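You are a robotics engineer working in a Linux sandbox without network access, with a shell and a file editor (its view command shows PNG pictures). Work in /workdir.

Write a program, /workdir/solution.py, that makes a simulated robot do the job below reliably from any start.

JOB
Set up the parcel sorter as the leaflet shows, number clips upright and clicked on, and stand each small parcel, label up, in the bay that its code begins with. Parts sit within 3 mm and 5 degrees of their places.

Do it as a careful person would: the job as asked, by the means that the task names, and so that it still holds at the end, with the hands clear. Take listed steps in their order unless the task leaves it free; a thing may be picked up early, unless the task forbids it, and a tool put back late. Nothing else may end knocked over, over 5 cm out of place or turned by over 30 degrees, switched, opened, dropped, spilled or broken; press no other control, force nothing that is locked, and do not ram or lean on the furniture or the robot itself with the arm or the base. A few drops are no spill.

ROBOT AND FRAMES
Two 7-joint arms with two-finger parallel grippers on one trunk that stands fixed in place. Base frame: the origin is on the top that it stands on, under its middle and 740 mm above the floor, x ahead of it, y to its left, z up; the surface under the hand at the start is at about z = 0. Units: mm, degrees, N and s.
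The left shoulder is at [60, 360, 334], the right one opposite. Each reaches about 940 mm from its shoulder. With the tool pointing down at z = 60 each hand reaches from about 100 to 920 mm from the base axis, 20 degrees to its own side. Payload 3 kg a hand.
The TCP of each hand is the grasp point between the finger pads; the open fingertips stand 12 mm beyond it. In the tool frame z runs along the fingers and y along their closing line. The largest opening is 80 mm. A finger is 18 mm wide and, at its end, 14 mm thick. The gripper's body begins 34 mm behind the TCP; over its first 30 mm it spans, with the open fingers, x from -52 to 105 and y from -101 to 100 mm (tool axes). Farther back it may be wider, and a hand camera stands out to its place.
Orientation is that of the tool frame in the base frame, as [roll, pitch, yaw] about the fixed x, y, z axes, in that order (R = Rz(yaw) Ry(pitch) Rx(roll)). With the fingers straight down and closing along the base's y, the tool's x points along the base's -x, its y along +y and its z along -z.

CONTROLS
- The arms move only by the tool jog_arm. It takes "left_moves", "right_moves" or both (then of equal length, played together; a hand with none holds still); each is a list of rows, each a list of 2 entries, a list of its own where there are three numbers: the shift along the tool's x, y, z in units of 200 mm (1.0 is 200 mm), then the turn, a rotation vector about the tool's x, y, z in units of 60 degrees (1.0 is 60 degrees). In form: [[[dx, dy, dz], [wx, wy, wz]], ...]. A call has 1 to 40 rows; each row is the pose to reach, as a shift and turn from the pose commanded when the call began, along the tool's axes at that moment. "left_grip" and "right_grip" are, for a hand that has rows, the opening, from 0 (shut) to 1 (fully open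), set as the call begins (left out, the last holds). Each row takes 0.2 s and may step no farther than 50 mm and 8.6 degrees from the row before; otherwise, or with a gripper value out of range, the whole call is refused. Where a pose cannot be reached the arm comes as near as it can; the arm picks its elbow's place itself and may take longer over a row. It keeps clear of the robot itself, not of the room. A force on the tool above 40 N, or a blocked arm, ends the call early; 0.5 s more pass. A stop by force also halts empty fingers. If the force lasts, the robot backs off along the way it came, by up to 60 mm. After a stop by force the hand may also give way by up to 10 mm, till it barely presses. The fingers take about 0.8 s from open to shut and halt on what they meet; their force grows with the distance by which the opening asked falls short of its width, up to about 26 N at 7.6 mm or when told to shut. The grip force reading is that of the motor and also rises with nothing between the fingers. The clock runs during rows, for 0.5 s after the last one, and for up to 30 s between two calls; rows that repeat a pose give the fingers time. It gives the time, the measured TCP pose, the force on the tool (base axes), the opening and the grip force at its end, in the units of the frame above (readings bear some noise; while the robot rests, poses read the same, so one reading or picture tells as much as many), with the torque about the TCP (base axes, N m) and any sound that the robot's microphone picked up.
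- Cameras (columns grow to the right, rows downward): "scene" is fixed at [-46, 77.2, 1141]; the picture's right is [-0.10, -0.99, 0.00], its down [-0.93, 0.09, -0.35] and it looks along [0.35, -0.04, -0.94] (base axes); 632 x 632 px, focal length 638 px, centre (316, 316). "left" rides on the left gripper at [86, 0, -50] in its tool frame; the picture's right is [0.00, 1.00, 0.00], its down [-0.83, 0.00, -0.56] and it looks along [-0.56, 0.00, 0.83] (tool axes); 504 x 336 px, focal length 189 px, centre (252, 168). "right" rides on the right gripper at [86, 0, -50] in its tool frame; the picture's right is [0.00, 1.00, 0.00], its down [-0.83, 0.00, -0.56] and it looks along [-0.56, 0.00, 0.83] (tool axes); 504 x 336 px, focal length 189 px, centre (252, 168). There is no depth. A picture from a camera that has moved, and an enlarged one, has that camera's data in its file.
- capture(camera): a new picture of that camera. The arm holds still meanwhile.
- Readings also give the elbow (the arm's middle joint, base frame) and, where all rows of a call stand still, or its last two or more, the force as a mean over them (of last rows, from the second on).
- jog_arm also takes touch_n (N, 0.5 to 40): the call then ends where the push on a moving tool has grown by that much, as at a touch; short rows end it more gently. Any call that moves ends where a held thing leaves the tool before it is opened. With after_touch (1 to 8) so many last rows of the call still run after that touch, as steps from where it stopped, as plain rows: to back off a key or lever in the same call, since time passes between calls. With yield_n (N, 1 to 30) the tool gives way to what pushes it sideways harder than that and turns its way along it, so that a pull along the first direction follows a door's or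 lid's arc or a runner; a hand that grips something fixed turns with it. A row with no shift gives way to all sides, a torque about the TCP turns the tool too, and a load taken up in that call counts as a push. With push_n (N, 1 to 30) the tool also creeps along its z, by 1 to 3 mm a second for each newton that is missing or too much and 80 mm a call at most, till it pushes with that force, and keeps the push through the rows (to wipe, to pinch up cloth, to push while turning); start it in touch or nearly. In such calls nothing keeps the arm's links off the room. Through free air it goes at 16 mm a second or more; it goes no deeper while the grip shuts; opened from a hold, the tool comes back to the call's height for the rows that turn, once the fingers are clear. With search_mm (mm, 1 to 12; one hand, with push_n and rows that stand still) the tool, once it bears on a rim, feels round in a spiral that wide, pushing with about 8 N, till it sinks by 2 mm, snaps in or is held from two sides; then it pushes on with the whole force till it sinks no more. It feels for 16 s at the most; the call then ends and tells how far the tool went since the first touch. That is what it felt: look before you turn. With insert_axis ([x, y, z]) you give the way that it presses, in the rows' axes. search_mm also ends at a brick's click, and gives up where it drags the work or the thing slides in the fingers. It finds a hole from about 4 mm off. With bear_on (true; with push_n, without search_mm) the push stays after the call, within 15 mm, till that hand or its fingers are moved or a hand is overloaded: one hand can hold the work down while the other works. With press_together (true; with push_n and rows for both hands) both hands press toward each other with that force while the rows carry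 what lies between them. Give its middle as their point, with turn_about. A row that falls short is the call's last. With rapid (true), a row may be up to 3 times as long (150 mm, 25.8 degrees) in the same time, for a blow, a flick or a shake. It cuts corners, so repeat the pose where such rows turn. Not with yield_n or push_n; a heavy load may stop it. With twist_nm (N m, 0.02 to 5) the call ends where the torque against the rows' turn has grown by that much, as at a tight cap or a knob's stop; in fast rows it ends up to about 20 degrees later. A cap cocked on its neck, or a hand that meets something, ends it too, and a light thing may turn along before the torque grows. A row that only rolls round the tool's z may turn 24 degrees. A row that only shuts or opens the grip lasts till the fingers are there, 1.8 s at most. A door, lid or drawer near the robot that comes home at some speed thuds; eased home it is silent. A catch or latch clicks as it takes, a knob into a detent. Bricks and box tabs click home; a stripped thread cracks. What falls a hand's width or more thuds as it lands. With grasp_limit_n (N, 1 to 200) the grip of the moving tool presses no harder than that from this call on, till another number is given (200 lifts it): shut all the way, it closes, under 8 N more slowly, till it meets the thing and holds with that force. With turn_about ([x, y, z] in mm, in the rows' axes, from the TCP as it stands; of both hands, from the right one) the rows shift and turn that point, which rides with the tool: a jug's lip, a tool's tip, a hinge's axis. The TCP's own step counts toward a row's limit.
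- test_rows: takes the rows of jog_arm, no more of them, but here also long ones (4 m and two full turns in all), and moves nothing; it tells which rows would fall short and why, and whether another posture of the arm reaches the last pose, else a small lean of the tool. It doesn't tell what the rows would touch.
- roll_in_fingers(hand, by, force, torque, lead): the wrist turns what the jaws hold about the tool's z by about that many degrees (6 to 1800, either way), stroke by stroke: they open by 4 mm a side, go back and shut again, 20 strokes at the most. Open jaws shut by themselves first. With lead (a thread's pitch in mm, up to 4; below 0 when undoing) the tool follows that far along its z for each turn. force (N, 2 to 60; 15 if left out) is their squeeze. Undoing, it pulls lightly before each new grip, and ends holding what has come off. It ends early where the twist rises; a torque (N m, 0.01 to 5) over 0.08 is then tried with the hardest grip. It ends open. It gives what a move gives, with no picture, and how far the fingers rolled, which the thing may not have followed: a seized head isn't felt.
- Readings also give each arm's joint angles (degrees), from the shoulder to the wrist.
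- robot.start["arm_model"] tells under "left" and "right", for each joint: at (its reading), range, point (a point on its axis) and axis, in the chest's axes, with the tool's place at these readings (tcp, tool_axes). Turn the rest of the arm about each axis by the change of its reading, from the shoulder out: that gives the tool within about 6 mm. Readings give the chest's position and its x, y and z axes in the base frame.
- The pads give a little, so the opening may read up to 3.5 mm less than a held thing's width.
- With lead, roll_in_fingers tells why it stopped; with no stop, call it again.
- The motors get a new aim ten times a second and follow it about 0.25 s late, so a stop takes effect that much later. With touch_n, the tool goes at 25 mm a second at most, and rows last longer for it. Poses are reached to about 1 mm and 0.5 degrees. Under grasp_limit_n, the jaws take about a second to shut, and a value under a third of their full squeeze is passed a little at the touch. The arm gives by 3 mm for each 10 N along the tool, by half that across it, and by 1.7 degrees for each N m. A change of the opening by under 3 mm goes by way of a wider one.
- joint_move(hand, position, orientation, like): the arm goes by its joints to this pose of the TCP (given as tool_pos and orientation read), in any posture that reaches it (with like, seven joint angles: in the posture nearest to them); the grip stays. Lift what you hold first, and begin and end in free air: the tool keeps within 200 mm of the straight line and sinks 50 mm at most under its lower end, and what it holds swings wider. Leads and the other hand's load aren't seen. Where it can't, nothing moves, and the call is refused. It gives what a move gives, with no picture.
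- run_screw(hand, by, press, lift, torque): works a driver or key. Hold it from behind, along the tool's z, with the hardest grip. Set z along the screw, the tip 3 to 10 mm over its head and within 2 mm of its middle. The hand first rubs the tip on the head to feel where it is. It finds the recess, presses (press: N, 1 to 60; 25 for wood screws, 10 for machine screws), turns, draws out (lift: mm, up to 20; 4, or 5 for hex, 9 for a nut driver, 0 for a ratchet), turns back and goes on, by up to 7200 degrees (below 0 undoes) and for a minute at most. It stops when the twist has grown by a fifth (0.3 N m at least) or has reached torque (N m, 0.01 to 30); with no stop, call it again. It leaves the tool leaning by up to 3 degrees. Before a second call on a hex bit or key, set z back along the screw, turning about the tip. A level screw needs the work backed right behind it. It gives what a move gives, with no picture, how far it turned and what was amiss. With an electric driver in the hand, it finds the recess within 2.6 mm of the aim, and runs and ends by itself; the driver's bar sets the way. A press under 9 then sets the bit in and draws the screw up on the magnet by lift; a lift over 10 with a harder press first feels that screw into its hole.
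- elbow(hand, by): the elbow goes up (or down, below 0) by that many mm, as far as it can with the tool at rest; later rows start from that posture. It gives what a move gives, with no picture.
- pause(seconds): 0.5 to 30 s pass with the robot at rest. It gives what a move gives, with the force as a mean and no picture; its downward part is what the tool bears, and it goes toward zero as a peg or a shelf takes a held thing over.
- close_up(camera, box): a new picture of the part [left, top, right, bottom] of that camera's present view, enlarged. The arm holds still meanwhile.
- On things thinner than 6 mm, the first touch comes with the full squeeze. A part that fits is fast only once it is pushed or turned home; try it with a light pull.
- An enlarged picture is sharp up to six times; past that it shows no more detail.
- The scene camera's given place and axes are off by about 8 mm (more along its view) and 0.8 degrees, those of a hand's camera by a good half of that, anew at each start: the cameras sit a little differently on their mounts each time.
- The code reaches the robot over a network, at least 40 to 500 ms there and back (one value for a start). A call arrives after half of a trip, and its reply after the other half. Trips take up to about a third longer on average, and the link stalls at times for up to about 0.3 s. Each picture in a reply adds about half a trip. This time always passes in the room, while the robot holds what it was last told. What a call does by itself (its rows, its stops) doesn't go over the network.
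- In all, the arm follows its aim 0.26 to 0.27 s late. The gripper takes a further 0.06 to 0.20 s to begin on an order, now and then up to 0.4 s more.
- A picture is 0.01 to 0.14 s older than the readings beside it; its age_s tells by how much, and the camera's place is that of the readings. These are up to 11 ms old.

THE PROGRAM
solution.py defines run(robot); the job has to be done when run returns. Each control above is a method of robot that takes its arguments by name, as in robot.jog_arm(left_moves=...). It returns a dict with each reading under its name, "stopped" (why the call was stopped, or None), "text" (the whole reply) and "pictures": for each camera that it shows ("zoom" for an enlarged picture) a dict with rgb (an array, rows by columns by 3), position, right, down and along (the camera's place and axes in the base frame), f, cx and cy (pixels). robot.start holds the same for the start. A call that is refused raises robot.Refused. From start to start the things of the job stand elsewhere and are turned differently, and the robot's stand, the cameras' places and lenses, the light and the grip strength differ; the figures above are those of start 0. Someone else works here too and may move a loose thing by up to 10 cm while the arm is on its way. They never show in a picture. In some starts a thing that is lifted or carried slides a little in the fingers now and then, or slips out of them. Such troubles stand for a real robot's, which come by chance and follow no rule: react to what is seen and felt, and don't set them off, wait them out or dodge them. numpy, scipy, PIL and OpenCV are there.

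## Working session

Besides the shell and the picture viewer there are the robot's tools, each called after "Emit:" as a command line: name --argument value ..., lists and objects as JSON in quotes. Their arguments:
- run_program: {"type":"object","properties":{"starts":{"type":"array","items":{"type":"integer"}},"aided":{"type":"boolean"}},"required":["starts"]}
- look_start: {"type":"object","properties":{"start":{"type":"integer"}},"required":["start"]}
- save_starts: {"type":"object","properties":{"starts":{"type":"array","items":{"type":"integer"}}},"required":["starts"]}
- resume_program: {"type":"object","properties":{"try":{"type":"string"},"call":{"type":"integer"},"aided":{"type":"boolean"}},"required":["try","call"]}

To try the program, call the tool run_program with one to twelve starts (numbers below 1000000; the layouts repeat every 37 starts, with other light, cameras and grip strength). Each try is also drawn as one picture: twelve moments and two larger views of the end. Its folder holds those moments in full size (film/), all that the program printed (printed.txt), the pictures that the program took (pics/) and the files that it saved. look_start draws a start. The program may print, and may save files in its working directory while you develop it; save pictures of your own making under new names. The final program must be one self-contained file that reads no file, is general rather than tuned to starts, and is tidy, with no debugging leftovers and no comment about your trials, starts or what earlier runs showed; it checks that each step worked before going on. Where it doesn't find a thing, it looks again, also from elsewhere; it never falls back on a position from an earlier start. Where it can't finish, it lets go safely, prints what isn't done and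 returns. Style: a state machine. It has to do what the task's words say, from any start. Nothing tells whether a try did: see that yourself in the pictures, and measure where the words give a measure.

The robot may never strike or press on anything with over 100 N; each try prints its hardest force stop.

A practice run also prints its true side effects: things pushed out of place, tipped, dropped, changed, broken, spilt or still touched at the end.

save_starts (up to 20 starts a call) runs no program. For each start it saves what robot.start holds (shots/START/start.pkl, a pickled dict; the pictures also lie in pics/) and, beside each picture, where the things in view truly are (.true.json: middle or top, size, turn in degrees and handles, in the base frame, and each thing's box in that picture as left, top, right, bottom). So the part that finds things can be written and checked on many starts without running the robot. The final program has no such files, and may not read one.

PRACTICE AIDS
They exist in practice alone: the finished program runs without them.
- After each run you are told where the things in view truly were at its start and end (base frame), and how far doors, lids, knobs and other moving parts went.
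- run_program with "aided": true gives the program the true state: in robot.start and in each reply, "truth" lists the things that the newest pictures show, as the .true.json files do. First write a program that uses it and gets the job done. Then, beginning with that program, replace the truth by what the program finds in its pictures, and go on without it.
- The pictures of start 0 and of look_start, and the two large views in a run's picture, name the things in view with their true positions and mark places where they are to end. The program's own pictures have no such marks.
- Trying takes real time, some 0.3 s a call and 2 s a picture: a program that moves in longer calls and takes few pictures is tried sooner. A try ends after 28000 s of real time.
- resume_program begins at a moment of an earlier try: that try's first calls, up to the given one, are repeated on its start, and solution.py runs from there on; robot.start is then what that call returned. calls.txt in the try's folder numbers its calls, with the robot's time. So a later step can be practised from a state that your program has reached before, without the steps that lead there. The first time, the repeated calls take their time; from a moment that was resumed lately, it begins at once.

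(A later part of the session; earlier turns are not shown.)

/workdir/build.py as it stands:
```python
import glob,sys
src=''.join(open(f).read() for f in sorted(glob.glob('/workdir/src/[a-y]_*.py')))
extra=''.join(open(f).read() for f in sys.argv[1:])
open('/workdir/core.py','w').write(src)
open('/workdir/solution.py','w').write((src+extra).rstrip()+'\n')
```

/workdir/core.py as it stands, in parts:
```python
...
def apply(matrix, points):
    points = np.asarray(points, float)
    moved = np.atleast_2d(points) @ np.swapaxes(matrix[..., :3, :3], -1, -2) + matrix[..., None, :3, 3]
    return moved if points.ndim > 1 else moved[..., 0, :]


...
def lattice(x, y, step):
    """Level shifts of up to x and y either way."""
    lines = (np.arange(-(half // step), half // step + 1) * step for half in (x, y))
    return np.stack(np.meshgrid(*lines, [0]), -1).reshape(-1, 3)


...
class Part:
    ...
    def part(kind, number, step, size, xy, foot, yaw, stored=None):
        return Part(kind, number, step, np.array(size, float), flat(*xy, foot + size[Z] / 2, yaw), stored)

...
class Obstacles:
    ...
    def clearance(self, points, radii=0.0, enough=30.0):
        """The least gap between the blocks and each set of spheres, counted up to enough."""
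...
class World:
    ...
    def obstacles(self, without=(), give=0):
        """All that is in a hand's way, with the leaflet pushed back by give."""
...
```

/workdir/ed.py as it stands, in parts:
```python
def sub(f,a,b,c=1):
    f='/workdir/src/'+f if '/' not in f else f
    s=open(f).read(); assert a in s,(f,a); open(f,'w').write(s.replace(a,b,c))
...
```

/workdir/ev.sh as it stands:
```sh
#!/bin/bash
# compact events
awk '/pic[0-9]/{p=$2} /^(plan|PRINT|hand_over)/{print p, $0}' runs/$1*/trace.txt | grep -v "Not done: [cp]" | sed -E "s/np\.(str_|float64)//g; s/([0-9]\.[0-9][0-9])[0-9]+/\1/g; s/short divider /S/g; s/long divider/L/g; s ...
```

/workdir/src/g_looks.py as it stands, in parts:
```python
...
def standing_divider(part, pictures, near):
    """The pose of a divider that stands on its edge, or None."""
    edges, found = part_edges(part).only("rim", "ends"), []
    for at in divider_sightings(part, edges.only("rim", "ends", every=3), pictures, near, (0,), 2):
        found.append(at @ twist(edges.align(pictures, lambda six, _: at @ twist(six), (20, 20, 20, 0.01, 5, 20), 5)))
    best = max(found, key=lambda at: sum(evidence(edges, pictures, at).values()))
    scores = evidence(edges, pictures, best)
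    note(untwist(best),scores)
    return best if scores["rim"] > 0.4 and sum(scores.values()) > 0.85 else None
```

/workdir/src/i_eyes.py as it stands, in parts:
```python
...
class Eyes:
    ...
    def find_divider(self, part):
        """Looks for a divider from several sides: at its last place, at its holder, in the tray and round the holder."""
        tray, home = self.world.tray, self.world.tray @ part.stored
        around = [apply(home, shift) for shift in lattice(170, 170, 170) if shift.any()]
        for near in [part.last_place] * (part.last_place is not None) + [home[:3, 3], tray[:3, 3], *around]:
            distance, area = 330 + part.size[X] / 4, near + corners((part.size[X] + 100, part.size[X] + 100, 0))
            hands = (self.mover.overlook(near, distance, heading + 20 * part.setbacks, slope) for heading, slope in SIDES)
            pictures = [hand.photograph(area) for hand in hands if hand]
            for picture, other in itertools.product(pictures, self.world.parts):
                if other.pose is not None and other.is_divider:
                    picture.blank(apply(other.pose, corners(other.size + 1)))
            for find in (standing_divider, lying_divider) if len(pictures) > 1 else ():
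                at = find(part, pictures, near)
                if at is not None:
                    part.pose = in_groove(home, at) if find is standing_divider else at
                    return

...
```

View /workdir/v/a.png

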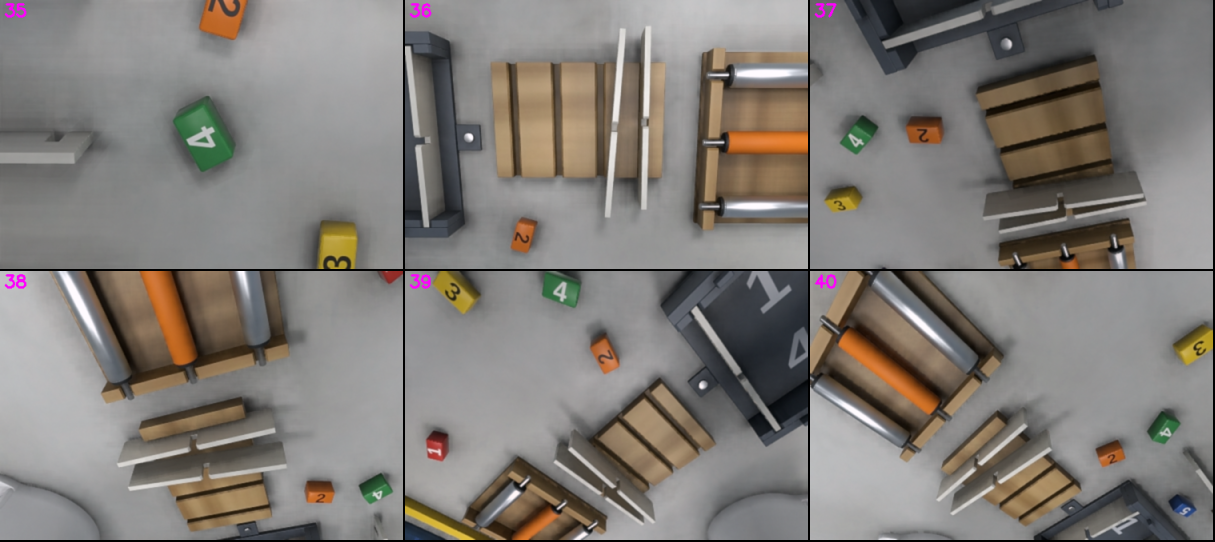

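```bash
cd /workdir && cat src/b_kit.py src/h_mover.py; cat dev_log.py; cat ed.py
```

```text
# ---------------------------------------------------------------------------- the kit

# The tray's frame lies on the table under its middle, x towards the far wall and y to the left.
FLOOR, WALL_TOP, PEG_TOP, WALL_FACE = 5.8, 42.0, 52.0, 68.6
BAYS = {n: np.array([35.5 if n < 4 else -35.5, 105.0 * (1 - (n - 1) % 3)]) for n in range(1, 7)}
PEGS = {n: np.array([77.2 * np.sign(x), y + 28]) for n, (x, y) in BAYS.items()}
SLOTS = (157.5, 52.5, -52.5, -157.5)
PARCEL_SIZES = {1: (89, 53, 62), 2: (83, 49, 72), 3: (91, 48, 55),
                4: (85, 54, 68), 5: (81, 51, 58), 6: (88, 50, 76)}
PARCEL_SPACING = {2: 1.0, 5: -1.2}  # these stand a little outwards, to leave room for a finger between them
CLIP_BERTH = 2.5  # extra room round a fitted clip, which a brushing finger would pull off
LEAFLET_SIZE, LEAFLET_LEAN = (193, 420, 265), 63.0

# Fixed things, in the tray's frame: x from, x to, y from, y to, height.
TRAY_BLOCKS = [(-84, 84, -196, 196, FLOOR), (WALL_FACE, 84, -172, 172, WALL_TOP), (-84, -WALL_FACE, -172, 172, WALL_TOP)]
TRAY_BLOCKS += [(x - 3, x + 3, y - 6, y + 6, PEG_TOP) for x, y in PEGS.values()]
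HOLDER_BLOCKS = [(-66, 37, 208, 372, 16), (141, 170, -42, 42, 16)]
OTHER_KIT_BLOCKS = [(-92, 70, 412, 560, 37), (-80, 255, 572, 680, 30), (-110, 440, 680, 1400, 90),
                    (190, 440, 730, 1400, 280)]
WALL_BLOCKS = [(435, 900, -1500, 2000, 2000), (-900, 900, -1500, -985, 2000)]
# The camera mast, in the base frame.
MAST_BLOCKS = [(-120, 76, -26, 26, 113), (-38, 38, -38, 38, 113), (-50, 50, -32, 32, 50), (-32, 32, -50, 50, 50),
               (-130, 24, -18, 18, 2000)]


@dataclass(eq=False)
class Part:
    """A loose part. Its frame is at its middle, x along its length and z through its top."""
    kind: str
    number: int
    step: int  # of the leaflet
    size: np.ndarray
    place: np.ndarray  # where it belongs, in the tray's frame
    stored: np.ndarray = None  # where its holder is, in the tray's frame
    pose: np.ndarray = None  # where it was last seen or put
    last_place: np.ndarray = None  # where to look first when its pose is not known
    done: bool = False
    setbacks: int = 0
    transfers: int = 0
    failures: list = field(default_factory=list)  # the hands and tool poses that did not work

    def __str__(self):
        return f"{self.kind} {self.number}" if self.number else self.kind

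    @property
    def is_divider(self):
        return self.kind.endswith("divider")

    @property
    def upright(self):
        return self.pose[Z, Z] > 0.9

    def forget(self, near):
        self.pose, self.last_place = None, near[:3, 3] * (1, 1, 0)

    def fits(self, tray):
        """Whether it is in its place, with some tolerance left over for the error of measuring."""
        misses = [difference(self.pose, place) for place in self.places(tray, 0)] if self.pose is not None else []
        return any(distance < 2.4 and angle < 4 for distance, angle in misses)

    def misgivings(self, hand, tool):
        """A cost for trying again what did not work before."""
        return 4.0 * sum(hand is failed and max(difference(tool, at)) < 22 for failed, at in self.failures)

    def places(self, tray, spacing=1):
        """The poses in which it is to be fitted; a divider may go in either way round."""
        outwards = spacing * PARCEL_SPACING.get(self.number, 0) * (self.kind == "parcel")
        return [tray @ flat(outwards, 0, 0) @ self.place @ flat(0, 0, 0, yaw) for yaw in (0, 180)[:1 + self.is_divider]]


def kit_parts():
    """All parts, in the order of the leaflet."""
    def part(kind, number, step, size, xy, foot, yaw, stored=None):
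        return Part(kind, number, step, np.array(size, float), flat(*xy, foot + size[Z] / 2, yaw), stored)

    parts = [part("short divider", k + 1, 2, (148, 5, 36), (0, y), FLOOR, 0, flat(-15, 233 + 38 * k, 22))
             for k, y in enumerate(SLOTS)]
    parts.append(part("long divider", 0, 3, (344, 5, 36), (0, 0), FLOOR, 90, flat(155, 0, 22, 90)))
    parts += [part("clip", n, 4, (28, 17, 20), xy, WALL_TOP, -90) for n, xy in PEGS.items()]
    parts += [part("parcel", n, 5 + (n > 3), PARCEL_SIZES[n], xy, FLOOR, -90) for n, xy in BAYS.items()]
    return parts


class Obstacles:
    """Upright blocks standing on the table. A block's front may lean back."""

    def __init__(self):
        self.blocks = np.zeros((0, 9))

    def add(self, frame, x0, x1, y0, y1, top, lean=90):
        middle = apply(frame, ((x0 + x1) / 2, (y0 + y1) / 2, 0))[:2]
        directions = [function(np.radians(angle)) for angle in (yaw_of(frame), lean) for function in (np.cos, np.sin)]
        self.blocks = np.vstack([self.blocks, (*middle, (x1 - x0) / 2, (y1 - y0) / 2, top, *directions)])
        return self

    def add_box(self, frame, size):
        level = frame[:3, np.argmin(np.abs(frame[Z, :3]))]
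        upright = flat(0, 0, 0, np.degrees(np.arctan2(level[Y], level[X])))
        points = apply(inverse(upright) @ frame, corners(size))
        low, high = points.min(0), points.max(0)
        return self.add(upright, low[X], high[X], low[Y], high[Y], high[Z])

    def add_columns(self, hands):
        """The arms' own bases, which a carried part must pass."""
        for hand, yaw in itertools.product(hands, (0, 45)):
            self.add(flat(*hand.arm.shoulder[:2], 0, yaw), -62, 62, -62, 62, 400)
            self.add(flat(*hand.arm.shoulder[:2], 0), -155, 75, -95, 95, 20)
        return self

    def clearance(self, points, radii=0.0, enough=30.0):
        """The least gap between the blocks and each set of spheres, counted up to enough."""
        def gaps(at, blocks):
            middle_x, middle_y, half_x, half_y, top, cos, sin, cos_lean, sin_lean = blocks.T
            dx, dy, z = at[..., X, None] - middle_x, at[..., Y, None] - middle_y, at[..., Z, None]
            x, y = dx * cos + dy * sin, dy * cos - dx * sin
            sides = np.maximum(np.maximum(x - half_x, z * cos_lean - (x + half_x) * sin_lean), np.abs(y) - half_y)
            return np.maximum(sides, z - top)

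        low, high = points.reshape(-1, 3).min(0), points.reshape(-1, 3).max(0)
        reach = np.max(radii) + enough
        near = gaps(np.r_[(low + high)[:2] / 2, low[Z]], self.blocks) < norm((high - low)[:2]) / 2 + reach
        blocks = self.blocks[near & (self.blocks[:, 4] > low[Z] - reach)]
        return np.minimum((gaps(points, blocks).min(-1, initial=reach) - radii).min(-1), enough)


class World:
    """What is known about the bench."""

    def __init__(self):
        self.tray = None
        self.leaflet = None  # its frame is on the table at the middle of its front edge, x backwards
        self.parts = kit_parts()
        self.surveyed = False

    def obstacles(self, without=(), give=0):
        """All that is in a hand's way, with the leaflet pushed back by give."""
        found = Obstacles()
        for block in MAST_BLOCKS:
            found.add(pose(), *block)
        if self.tray is None:
            return found.add(pose(), -200, 2000, -2000, 2000, 100).add(pose(), 440, 2000, -2000, 2000, 290)
        for block in TRAY_BLOCKS + HOLDER_BLOCKS + OTHER_KIT_BLOCKS + WALL_BLOCKS:
            found.add(self.tray, *block)
        depth, width, height = LEAFLET_SIZE
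        if self.leaflet is None:
            found.add(self.tray, 165, 440, -330, 330, height + 10, LEAFLET_LEAN)
        else:
            found.add(self.leaflet, give, depth + give, -width / 2, width / 2, height, LEAFLET_LEAN)
        if not self.surveyed:
            found.add(self.tray, -500, 440, -1000, 700, 85)
        for part in self.parts:
            if part.pose is not None and part not in without:
                found.add_box(part.pose, part.size + 2 * CLIP_BERTH * (part.kind == "clip" and part.done))
        return found


# ---------------------------------------------------------------------------- moving about

class Mover:
    """Takes the arms from place to place."""

    def __init__(self, navigator):
        self.navigator, self.world, self.hands = navigator, navigator.world, navigator.hands

    def travel(self, hand, joints):
        """Goes to a posture by the first clear way that the robot agrees to, and tells whether it got there."""
        for _ in range(3):
            start = hand.joints
            for way in self.navigator.routes(hand, joints, self.world.obstacles(without=[hand.part])):
                if all(hand.swing(stop) for stop in way):
                    return True
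                if np.abs(hand.joints - start).max() > 2:
                    break
            else:
                break
        return False

    def park(self, hand, park):
        if hand.parked == park:
            return
        if not self.travel(hand, hand.arm.upright(*park)):
            other = self.navigator.other(hand)
            if not (any(self.travel(other, other.arm.upright(*aside)) for aside in PARKS)
                    and self.travel(hand, hand.arm.upright(*park))):
                raise Setback(f"there is no clear way to park the {hand.name} arm")
        hand.parked = park

    def go(self, stand):
        """Takes up a stance or a viewpoint."""
        hand, idle = stand.hand, self.navigator.other(stand.hand)
        sweep = idle.arm.spheres(np.linspace(idle.joints, idle.arm.upright(*stand.park), 8))
        if idle.parked != stand.park and not hand.part and sphere_gap(sweep, hand.arm.spheres(hand.joints)).min() < 30:
            self.travel(hand, hand.arm.upright(*PARKS[0]))
        self.park(idle, stand.park)
        if not self.travel(hand, stand.joints):
            raise Setback(f"there is no clear way for the {hand.name} arm")

    def visit(self, viewpoints, cost):
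        """Goes to the cheapest viewpoint that can be reached, and returns it, or None."""
        for viewpoint in sorted(viewpoints, key=cost)[:3]:
            try:
                self.go(viewpoint)
                return viewpoint
            except Setback:
                continue
        return None

    def overlook(self, target, distance, heading=0, slope=85):
        """Brings either hand's camera to look at a point; returns that hand, or None."""
        headings = heading + np.array([0, 30, -30, 60, -60, 120, -120, 180])
        viewpoints = [v for hand in self.hands for v in self.navigator.viewpoints(hand, target, distance, headings)]
        viewpoint = self.visit(viewpoints, lambda v: v.strain + abs(v.slope - slope) / 8
                               + angle_between(v.heading, heading) / 60 + 0.5 * (v.hand.parked is not None))
        return viewpoint and viewpoint.hand




import pickle,time,traceback
_run=run
def run(robot):
    np.set_printoptions(precision=1,suppress=True,linewidth=200)
    out=open('trace.txt','w'); pics=[]; S=dict(n=0,t=0,truth=None); worlds=[]; keys=set()
    def say(*a): print(*a,file=out,flush=True)
    globals()['print']=lambda *a,file=None,flush=False:(__import__('builtins').print(*a,file=file,flush=flush),file or say('PRINT',*a))
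    globals()['note']=lambda *a:say('PRINT NOTE',*a)
    class Spy:
        Refused=robot.Refused; start=robot.start
        def __getattr__(s,n):
            def f(**k):
                S['n']+=1
                try: r=getattr(robot,n)(**k)
                except robot.Refused as e: say('  #%d %s REFUSED %s'%(S['n'],n,str(e)[:90]),k.get('hand'),np.round(k.get('like',0)),[h.joints.round() for h in job.hands]); raise
                S['t']=r.get('t',S['t'])

                if n in('capture','close_up'):
                    h=[x for x in job.hands if x.name==k['camera']][0]
                    d=dict(list(r['pictures'].values())[0]); d['rgb']=cv2.imencode('.png',d['rgb'])[1]
                    d.update(hand=h.name,tool=h.tool,truth=r.get('truth'),width=h.width,mount=h.mount,balance=h.balance,held=h.held,part=str(h.part),call=S['n']); pics.append(d); S['truth']=r.get('truth')
                    say('  #%d pic%d %s'%(S['n'],len(pics)-1,n))
                elif n!='test_rows':
                    h=k.get('hand') or('left' if 'left_moves' in k else 'right')
                    say('  #%d t%.0f %s %s'%(S['n'],S['t'],n[:5],h[0]),np.array(r[h+'_tool_pos']),'w',r[h+'_width'],'F',np.array(r[h+'_ft_force']),'M',(np.array(r[h+'_moment'])*100).round().astype(int),{a:b for a,b in k.items() if a not in('hand','position','orientation','like') and 'moves' not in a} or '',(r['stopped'] or '')[:110],r.get('heard') or '',np.array(r[h+'_joint angles']).round().astype(int) if n=='joint_move' or r['stopped'] else '',*(('UNLIKE',np.round(k['like'])) if 'like' in k and np.abs(np.subtract(k['like'],r[h+'_joint angles'])).max()>10 else ()))
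                return r
            return f
    job=Job(Spy())
    def show(v):
        if isinstance(v,np.ndarray) and v.shape==(4,4): return 'P%s%s'%(v[:3,3],Rotation.from_matrix(v[:3,:3]).as_euler('xyz',degrees=True))
        if isinstance(v,Transfer): return 'T(%s %s grasp %s cost %.1f pick %.1f open %.0f put %.1f open %.0f goal %s)'%(v.part,v.pick.hand.name,v.grasp and show(v.grasp.tool),v.cost,v.pick.cost,v.pick.opening,v.put.cost,v.put.opening,show(v.goal))
        if isinstance(v,Hand): return v.name
        if isinstance(v,(Part,float,int,str,bool,np.bool_)) or v is None: return str(v)
        return ''
    def wrap(o,n):
        f=getattr(o,n)
        def g(*a,**k):
            t=time.process_time(); n0=S['n']
            try: r=f(*a,**k)
            except Setback as e:
                say(n,'SETBACK',e); raise
            say(n,*[show(x) for x in a],'->',show(r),'cpu%.1f'%(time.process_time()-t))
            if n in('confirm','held_pose') and S['truth'] and S['n']>n0:
                part=a[1] if n=='confirm' else a[0].part
                p=part.pose if n=='confirm' else a[0].tool@r
                t=min(S['truth'],key=lambda t:norm(t['centre']-p[:3,3]) if 'centre' in t else 1e9); say('    truth',t['name'],t['centre'],t.get('yaw'),t.get('tilt'),'err',p[:3,3]-t['centre'],*(('TRUE slide',(inverse(a[0].tool)@np.r_[t['centre'],1])[:3]-a[0].held[:3,3],'seen',untwist(r@inverse(a[1]))) if n=='held_pose' else ('off place',(inverse(part.places(job.world.tray,0)[0])@np.r_[t['centre'],1])[:3])))
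            if n=='calibrate' or n=='survey' and not worlds:
                W=job.world; say('    tray',show(W.tray),'leaflet',show(W.leaflet),*[untwist(h.mount) for h in job.hands])
                if n=='survey': say('    '+'; '.join('%s %s'%(p,'?' if p.pose is None else np.r_[p.pose[:3,3],yaw_of(p.pose)].round()) for p in W.parts)); worlds.append((W.tray,W.leaflet,[p.pose for p in W.parts]))
            return r
        setattr(o,n,g)
    for o,names in((job.eyes,'find_tray calibrate find_leaflet survey confirm held_pose find_again find_divider measure examine'),(job.planner,'plan'),(job.skills,'take put push set_down hand_over'),(job.planner,'clear_away')):
        for n in names.split():
            if hasattr(o,n): wrap(o,n)
    ww=winding_way
    def logged(*a):
        t=time.process_time(); r=ww(*a); say('WINDING',r and len(r),a[0].round(),a[1].round(),'cpu%.1f'%(time.process_time()-t)); return r
    globals()['winding_way']=logged
    try: job.run()
    except Exception: say(traceback.format_exc()); print(traceback.format_exc())
    W=job.world
    if W.tray is not None: print('off',*['%s%d:%.1f'%(p.kind[0],p.number,difference(p.pose,p.places(W.tray,0)[0])[0]) for p in W.parts[5:] if p.pose is not None and difference(p.pose,p.places(W.tray,0)[0])[0]>1.3])
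    print('calls',S['n'],'pics',len(pics),'t',S['t'])
    pickle.dump(dict(pics=pics,worlds=worlds,start={k:v for k,v in robot.start.items() if k!='pictures'}),open('log.pkl','wb'))
def sub(f,a,b,c=1):
    f='/workdir/src/'+f if '/' not in f else f
    s=open(f).read(); assert a in s,(f,a); open(f,'w').write(s.replace(a,b,c))
def between(f,a,b,new):
    """replace from a (inclusive) to b (exclusive)"""
    f='/workdir/src/'+f if '/' not in f else f
    s=open(f).read(); i=s.index(a); j=s.index(b,i+1) if b else len(s); open(f,'w').write(s[:i]+new+s[j:])
```

```bash
cd /workdir && cat > e.py <<'EOF'
from ed import *
sub('g_looks.py','return best if scores["rim"] > 0.4 and sum(scores.values()) > 0.85 else None','return best if scores["ends"] > 0.42 and sum(scores.values()) > 0.85 else None')
sub('i_eyes.py','''                at = find(part, pictures, near)
                if at is not None:
''','''                at = find(part, pictures, near)
                if at is not None and self.world.obstacles().clearance(apply(at, quarters)[:, None]).max() > -1:
''')
sub('i_eyes.py','''        around = [apply(home, shift) for shift in lattice(170, 170, 170) if shift.any()]
''','''        around = [apply(home, shift) for shift in lattice(170, 170, 170) if shift.any()]
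        quarters = part.size * [(-0.25, 0, 0.25), (0.25, 0, 0.25)]  # if both lie in a known thing, it was that which showed
''')
EOF
python e.py && python build.py dev_e.py dev_log.py
```

```text
(no output)
```

Emit:
run_program --starts '[223,224,225,226]' --aided true

```text
start 223: the program ran to its end; ended at 681 s after 420 calls; force stops 0; side effects: none; picture: runs/050_start223/film.png
truly, at the start (base frame, mm): short divider middle [296.0, 452.0, 22.0], turned 0.0 degrees; short divider middle [296.0, 414.0, 22.0], turned 0.0 degrees; short divider middle [296.0, 376.0, 22.0], turned 0.0 degrees; short divider middle [296.0, 338.0, 22.0], turned 0.0 degrees; long divider middle [466.0, 105.0, 22.0], turned -90.0 degrees; small parcel middle [315.0, -340.0, 31.0], turned 101.0 degrees; small parcel middle [457.0, -316.0, 36.0], turned 5.0 degrees; small parcel middle [350.0, -194.0, 28.0], turned 42.0 degrees; small parcel middle [523.0, -223.0, 34.0], turned 105.0 degrees; small parcel middle [127.0, 39.0, 29.0], turned -167.0 degrees; small parcel middle [246.0, -187.0, 38.0], turned 70.0 degrees; number clip middle [468.0, 551.0, 10.0], turned -64.0 degrees; number clip middle [403.0, 341.0, 10.0], turned -17.0 degrees; number clip middle [523.0, 391.0, 10.0], turned 175.0 degrees; number clip middle [463.0, 330.0, 10.0], turned -153.0 degrees; number clip middle [425.0, 196.0, 10.0], turned 107.0 degrees
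truly, at the end (base frame, mm): short divider middle [311.0, -52.0, 24.0], turned 0.0 degrees; short divider middle [311.0, 53.0, 24.0], turned 0.0 degrees; short divider middle [311.0, 158.0, 24.0], turned 0.0 degrees; short divider middle [311.0, 263.0, 24.0], turned 180.0 degrees; long divider middle [311.0, 106.0, 24.0], turned 90.0 degrees; small parcel middle [315.0, -340.0, 31.0], turned 101.0 degrees; small parcel middle [457.0, -316.0, 36.0], turned 5.0 degrees; small parcel middle [350.0, -194.0, 28.0], turned 42.0 degrees; small parcel middle [523.0, -223.0, 34.0], turned 105.0 degrees; small parcel middle [127.0, 39.0, 29.0], turned -167.0 degrees; small parcel middle [246.0, -187.0, 38.0], turned 70.0 degrees; number clip middle [468.0, 551.0, 10.0], turned -64.0 degrees; number clip middle [403.0, 341.0, 10.0], turned -17.0 degrees; number clip middle [523.0, 391.0, 10.0], turned 175.0 degrees; number clip middle [463.0, 330.0, 10.0], turned -153.0 degrees; number clip middle [425.0, 196.0, 10.0], turned 107.0 degrees
Setback: short divider 1 DROPPED.
Setback: there is no clear way for the left arm.
Setback: long divider DROPPED.
off
calls 420 pics 65 t 680.9

start 224: the program ran to its end; ended at 615 s after 394 calls; force stops 0; side effects: none; picture: runs/050_start224/film.png
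truly, at the start (base frame, mm): short divider middle [296.0, 302.0, 22.0], turned 0.0 degrees; short divider middle [296.0, 264.0, 22.0], turned 0.0 degrees; short divider middle [296.0, 226.0, 22.0], turned 0.0 degrees; short divider middle [296.0, 188.0, 22.0], turned 0.0 degrees; long divider middle [466.0, -45.0, 22.0], turned -90.0 degrees; small parcel middle [576.0, -391.0, 31.0], turned -53.0 degrees; small parcel middle [426.0, -420.0, 36.0], turned -24.0 degrees; small parcel middle [73.0, -157.0, 28.0], turned 6.0 degrees; small parcel middle [115.0, -50.0, 34.0], turned 131.0 degrees; small parcel middle [395.0, -263.0, 29.0], turned -92.0 degrees; small parcel middle [275.0, -346.0, 38.0], turned -121.0 degrees; number clip middle [446.0, 431.0, 10.0], turned -4.0 degrees; number clip middle [499.0, 17.0, 10.0], turned 170.0 degrees; number clip middle [142.0, 95.0, 10.0], turned 27.0 degrees; number clip middle [538.0, 207.0, 10.0], turned -17.0 degrees; number clip middle [455.0, 179.0, 10.0], turned 103.0 degrees
truly, at the end (base frame, mm): short divider middle [311.0, -203.0, 24.0], turned 0.0 degrees; short divider middle [311.0, -97.0, 24.0], turned 0.0 degrees; short divider middle [312.0, 7.0, 24.0], turned 180.0 degrees; short divider middle [311.0, 112.0, 24.0], turned 0.0 degrees; long divider middle [427.0, -43.0, 3.0], turned -94.0 degrees; small parcel middle [576.0, -391.0, 31.0], turned -53.0 degrees; small parcel middle [426.0, -420.0, 36.0], turned -24.0 degrees; small parcel middle [73.0, -157.0, 28.0], turned 6.0 degrees; small parcel middle [115.0, -50.0, 34.0], turned 131.0 degrees; small parcel middle [395.0, -263.0, 29.0], turned -92.0 degrees; small parcel middle [213.0, -305.0, 38.0], turned -117.0 degrees; number clip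 middle [446.0, 431.0, 10.0], turned -4.0 degrees; number clip middle [499.0, 17.0, 10.0], turned 170.0 degrees; number clip middle [142.0, 95.0, 10.0], turned 27.0 degrees; number clip middle [538.0, 207.0, 10.0], turned -17.0 degrees; number clip middle [455.0, 179.0, 10.0], turned 103.0 degrees
Setback: short divider 2 DROPPED.
Setback: the hand met something on its way to parcel 6.
Setback: short divider 2 DROPPED.
Setback: long divider DROPPED.
Setback: there is no way to move long divider.
Setback: there is no way to move long divider.
Not done: long divider.
off
calls 394 pics 74 t 614.7

start 225: the program ran to its end; ended at 844 s after 412 calls; force stops 0; side effects: none; picture: runs/050_start225/film.png
truly, at the start (base frame, mm): short divider middle [296.0, 502.0, 22.0], turned 0.0 degrees; short divider middle [296.0, 464.0, 22.0], turned 0.0 degrees; short divider middle [296.0, 426.0, 22.0], turned 0.0 degrees; short divider middle [296.0, 388.0, 22.0], turned 0.0 degrees; long divider middle [466.0, 155.0, 22.0], turned -90.0 degrees; small parcel middle [352.0, -227.0, 31.0], turned 132.0 degrees; small parcel middle [175.0, -220.0, 36.0], turned 38.0 degrees; small parcel middle [175.0, 107.0, 28.0], turned -162.0 degrees; small parcel middle [349.0, -84.0, 34.0], turned -167.0 degrees; small parcel middle [548.0, -275.0, 29.0], turned 123.0 degrees; small parcel middle [122.0, -26.0, 38.0], turned 139.0 degrees; number clip middle [402.0, 363.0, 10.0], turned -65.0 degrees; number clip middle [664.0, 397.0, 10.0], turned -145.0 degrees; number clip middle [560.0, 482.0, 10.0], turned -60.0 degrees; number clip middle [435.0, 434.0, 10.0], turned 154.0 degrees; number clip middle [422.0, 275.0, 10.0], turned 13.0 degrees
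truly, at the end (base frame, mm): short divider middle [265.0, 537.0, 10.0], turned 0.0 degrees; short divider middle [311.0, 103.0, 24.0], turned 0.0 degrees; short divider middle [310.0, 208.0, 24.0], turned 0.0 degrees; short divider middle [311.0, 313.0, 24.0], turned 0.0 degrees; long divider middle [310.0, 156.0, 24.0], turned -90.0 degrees; small parcel middle [352.0, -227.0, 31.0], turned 132.0 degrees; small parcel middle [175.0, -220.0, 36.0], turned 38.0 degrees; small parcel middle [175.0, 107.0, 28.0], turned -162.0 degrees; small parcel middle [349.0, -84.0, 34.0], turned -167.0 degrees; small parcel middle [548.0, -275.0, 29.0], turned 123.0 degrees; small parcel middle [122.0, -26.0, 38.0], turned 139.0 degrees; number clip middle [402.0, 363.0, 10.0], turned -65.0 degrees; number clip middle [664.0, 397.0, 10.0], turned -145.0 degrees; number clip middle [560.0, 482.0, 10.0], turned -60.0 degrees; number clip middle [163.0, 200.0, 10.0], turned -104.0 degrees; number clip middle [435.0, 434.0, 10.0], turned 154.0 degrees
Setback: short divider 4 slipped out of the fingers.
Setback: short divider 4 DROPPED.
Setback: short divider 4 is not where it was.
Setback: the hand met something on its way to short divider 4.
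Setback: short divider 4 is not where it was.
Setback: short divider 4 is not where it was.
Setback: long divider DROPPED.
Not done: short divider 4.
off
calls 412 pics 90 t 843.3

start 226: the program ran to its end; ended at 660 s after 403 calls; force stops 0; side effects: none; picture: runs/050_start226/film.png
truly, at the start (base frame, mm): short divider middle [296.0, 402.0, 22.0], turned 0.0 degrees; short divider middle [296.0, 364.0, 22.0], turned 0.0 degrees; short divider middle [296.0, 326.0, 22.0], turned 0.0 degrees; short divider middle [296.0, 288.0, 22.0], turned 0.0 degrees; long divider middle [466.0, 55.0, 22.0], turned -90.0 degrees; small parcel middle [526.0, -384.0, 31.0], turned 25.0 degrees; small parcel middle [311.0, -320.0, 36.0], turned -8.0 degrees; small parcel middle [175.0, -206.0, 28.0], turned 89.0 degrees; small parcel middle [521.0, -223.0, 34.0], turned 106.0 degrees; small parcel middle [423.0, -179.0, 29.0], turned 96.0 degrees; small parcel middle [370.0, -432.0, 38.0], turned 112.0 degrees; number clip middle [434.0, 157.0, 10.0], turned 57.0 degrees; number clip middle [453.0, 353.0, 10.0], turned -153.0 degrees; number clip middle [465.0, 422.0, 10.0], turned 64.0 degrees; number clip middle [562.0, 335.0, 10.0], turned 158.0 degrees; number clip middle [400.0, 306.0, 10.0], turned 120.0 degrees
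truly, at the end (base frame, mm): short divider middle [311.0, -102.0, 24.0], turned 0.0 degrees; short divider middle [311.0, 3.0, 24.0], turned 180.0 degrees; short divider middle [311.0, 108.0, 24.0], turned 0.0 degrees; short divider middle [311.0, 213.0, 24.0], turned 0.0 degrees; long divider middle [311.0, 56.0, 24.0], turned -90.0 degrees; small parcel middle [526.0, -384.0, 31.0], turned 25.0 degrees; small parcel middle [311.0, -320.0, 36.0], turned -8.0 degrees; small parcel middle [175.0, -206.0, 28.0], turned 89.0 degrees; small parcel middle [521.0, -223.0, 34.0], turned 106.0 degrees; small parcel middle [423.0, -179.0, 29.0], turned 96.0 degrees; small parcel middle [370.0, -432.0, 38.0], turned 112.0 degrees; number clip middle [434.0, 157.0, 10.0], turned 57.0 degrees; number clip middle [453.0, 353.0, 10.0], turned -153.0 degrees; number clip middle [465.0, 422.0, 10.0], turned 64.0 degrees; number clip middle [562.0, 335.0, 10.0], turned 158.0 degrees; number clip middle [128.0, 64.0, 10.0], turned -61.0 degrees
Setback: short divider 3 DROPPED.
Setback: short divider 3 DROPPED.
Setback: long divider DROPPED.
off
calls 403 pics 63 t 659.8
```

```bash
cd /workdir && ./ev.sh 050_start224 | tail -9; ./ev.sh 050_start225 | tail -32;  ./ev.sh 050_start223 | head -12
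```

```text
pic73 NOTE [391.1 -47.3 20.8 0.2 -0.2 89.8] {ends: 0.06, rim: 0.22}
pic73 NOTE [426.5 -42.2 1.7 -71.8 -66.5 65.9] {notch: 0.64, shape: 0.55}
pic73 plan L -> None cpu0.2
pic73 there is no way to move L.
pic73 plan L -> None cpu0.2
pic73 there is no way to move L.
pic73 Not done: L.
pic73 off
pic73 calls 394 pics 74 t 614.7
pic31 plan S2 -> TS2 left grasp P[50. 0. 18.][180. -15. 180.] cost 6.2 pick 5.6 open 23 put 0.3 open 13 
pic33 plan S3 -> TS3 left grasp P[25. 0. 18.][180. 15. 0.] cost 5.7 pick 4.9 open 23 put 0.3 open 13 
pic35 plan S4 -> TS4 left grasp P[50. 0. 12.][180. 0. 180.] cost 5.7 pick 5.1 open 23 put 0.0 open 13 
pic36 S4 slipped out of the fingers.
pic43 NOTE [293.7 502.2 21. 0. -0. 0.3] {ends: 0.60, rim: 0.62}
pic43 plan S4 -> TS4 left grasp P[50. 0. 12.][180. 0. 180.] cost 5.8 pick 5.2 open 23 put 0.0 open 13 
pic44 S4 DROPPED.
pic51 NOTE [256.3 575.8 9.7 2.6 -2.7 90.4] {ends: 0.10, rim: 0.20}
pic51 NOTE [ 291.8 536. 12.3 -125.3 -0.3 -0.2] {notch: 0.56, shape: 0.49}
pic51 plan S4 -> TS4 left grasp None cost 23.6 pick 3.8 open 5 put 3.8 open 5 
pic52 S4 is not where it was.
pic54 plan S4 -> TS4 left grasp None cost 23.6 pick 3.8 open 5 put 3.8 open 5 
pic55 the hand met something on its way to S4.
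pic57 plan S4 -> TS4 left grasp None cost 24.1 pick 4.9 open 5 put 4.9 open 5 
pic59 plan S4 -> TS4 left grasp None cost 23.3 pick 8.7 open 5 put 8.7 open 5 
pic61 plan S4 -> TS4 left grasp None cost 23.1 pick 2.8 open 5 put 2.8 open 5 
pic62 S4 is not where it was.
pic64 plan S4 -> TS4 left grasp None cost 22.9 pick 2.4 open 5 put 2.4 open 5 
pic66 plan S4 -> TS4 left grasp None cost 23.3 pick 8.6 open 5 put 8.6 open 5 
pic68 plan S4 -> TS4 left grasp None cost 23.3 pick 3.2 open 5 put 3.2 open 5 
pic70 plan S4 -> TS4 left grasp None cost 23.1 pick 8.3 open 5 put 8.3 open 5 
pic72 plan S4 -> TS4 left grasp None cost 22.7 pick 2.3 open 5 put 2.3 open 5 
pic73 S4 is not where it was.
pic75 plan L -> TL right grasp P[ 0. 0. 21.][180. 0. 180.] cost 4.8 pick 4.6 open 32 put 0.1 open 13 
pic76 L DROPPED.
pic82 NOTE [474.7 152.8 34.6 0. -0. 87.3] {ends: 0.38, rim: 0.63}
pic82 NOTE [ 538.1 69.8 30.7 -107.7 -119.5 26.4] {notch: -0.04, shape: 0.34}
pic87 NOTE [474.8 152.5 34.4 0. -0.1 87.3] {ends: 0.46, rim: 0.63}
pic87 plan L -> TL right grasp P[-30. 0. 18.][180. 0. 180.] cost 5.3 pick 5.2 open 32 put 0.1 open 13 
pic89 Not done: S4.
pic89 off
pic89 calls 412 pics 90 t 843.3
pic27 plan S1 -> TS1 right grasp P[ 0. 0. 12.][180. 0. 180.] cost 1.4 pick 1.2 open 17 put 0.1 open 13 
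pic28 S1 DROPPED.
pic38 NOTE [289.5 316.2 2.1 -0.1 0. 177.3] {ends: 0.64, rim: 0.15}
pic38 NOTE [ 290.1 331.6 18.3 -3.1 -127.4 124.7] {notch: 0.64, shape: 0.60}
pic38 plan S2 -> TS2 right grasp P[ 0. 0. 21.][180. 0. 180.] cost 2.5 pick 2.1 open 23 put 0.1 open 13 
pic40 plan S3 -> TS3 left grasp P[25. 0. 18.][180. 15. 0.] cost 6.6 pick 5.8 open 23 put 0.4 open 13 
pic42 plan S4 -> TS4 left grasp P[25. 0. 18.][180. -15. 180.] cost 5.8 pick 4.9 open 23 put 0.4 open 13 
pic44 plan S1 -> TS1 right grasp P[-66. -11. 0.][ 90. 0. 180.] cost 9.7 pick 4.0 open 54 put 0.1 open 80 
pic45 hand_over TS1 right grasp P[-66. -11. 0.][ 90. 0. 180.] cost 9.7 pick 4.0 open 54 put 0.1 open 80 
pic45 there is no clear way for the left arm.
pic53 NOTE [311.9 263. 22.6 0. -0. 179.9] {ends: 0.63, rim: 0.63}
pic53 plan S1 -> TS1 right grasp P[ 0. 0. 12.][180. 0. 180.] cost 0.5 pick 0.5 open 23 put 0.1 open 13 
```

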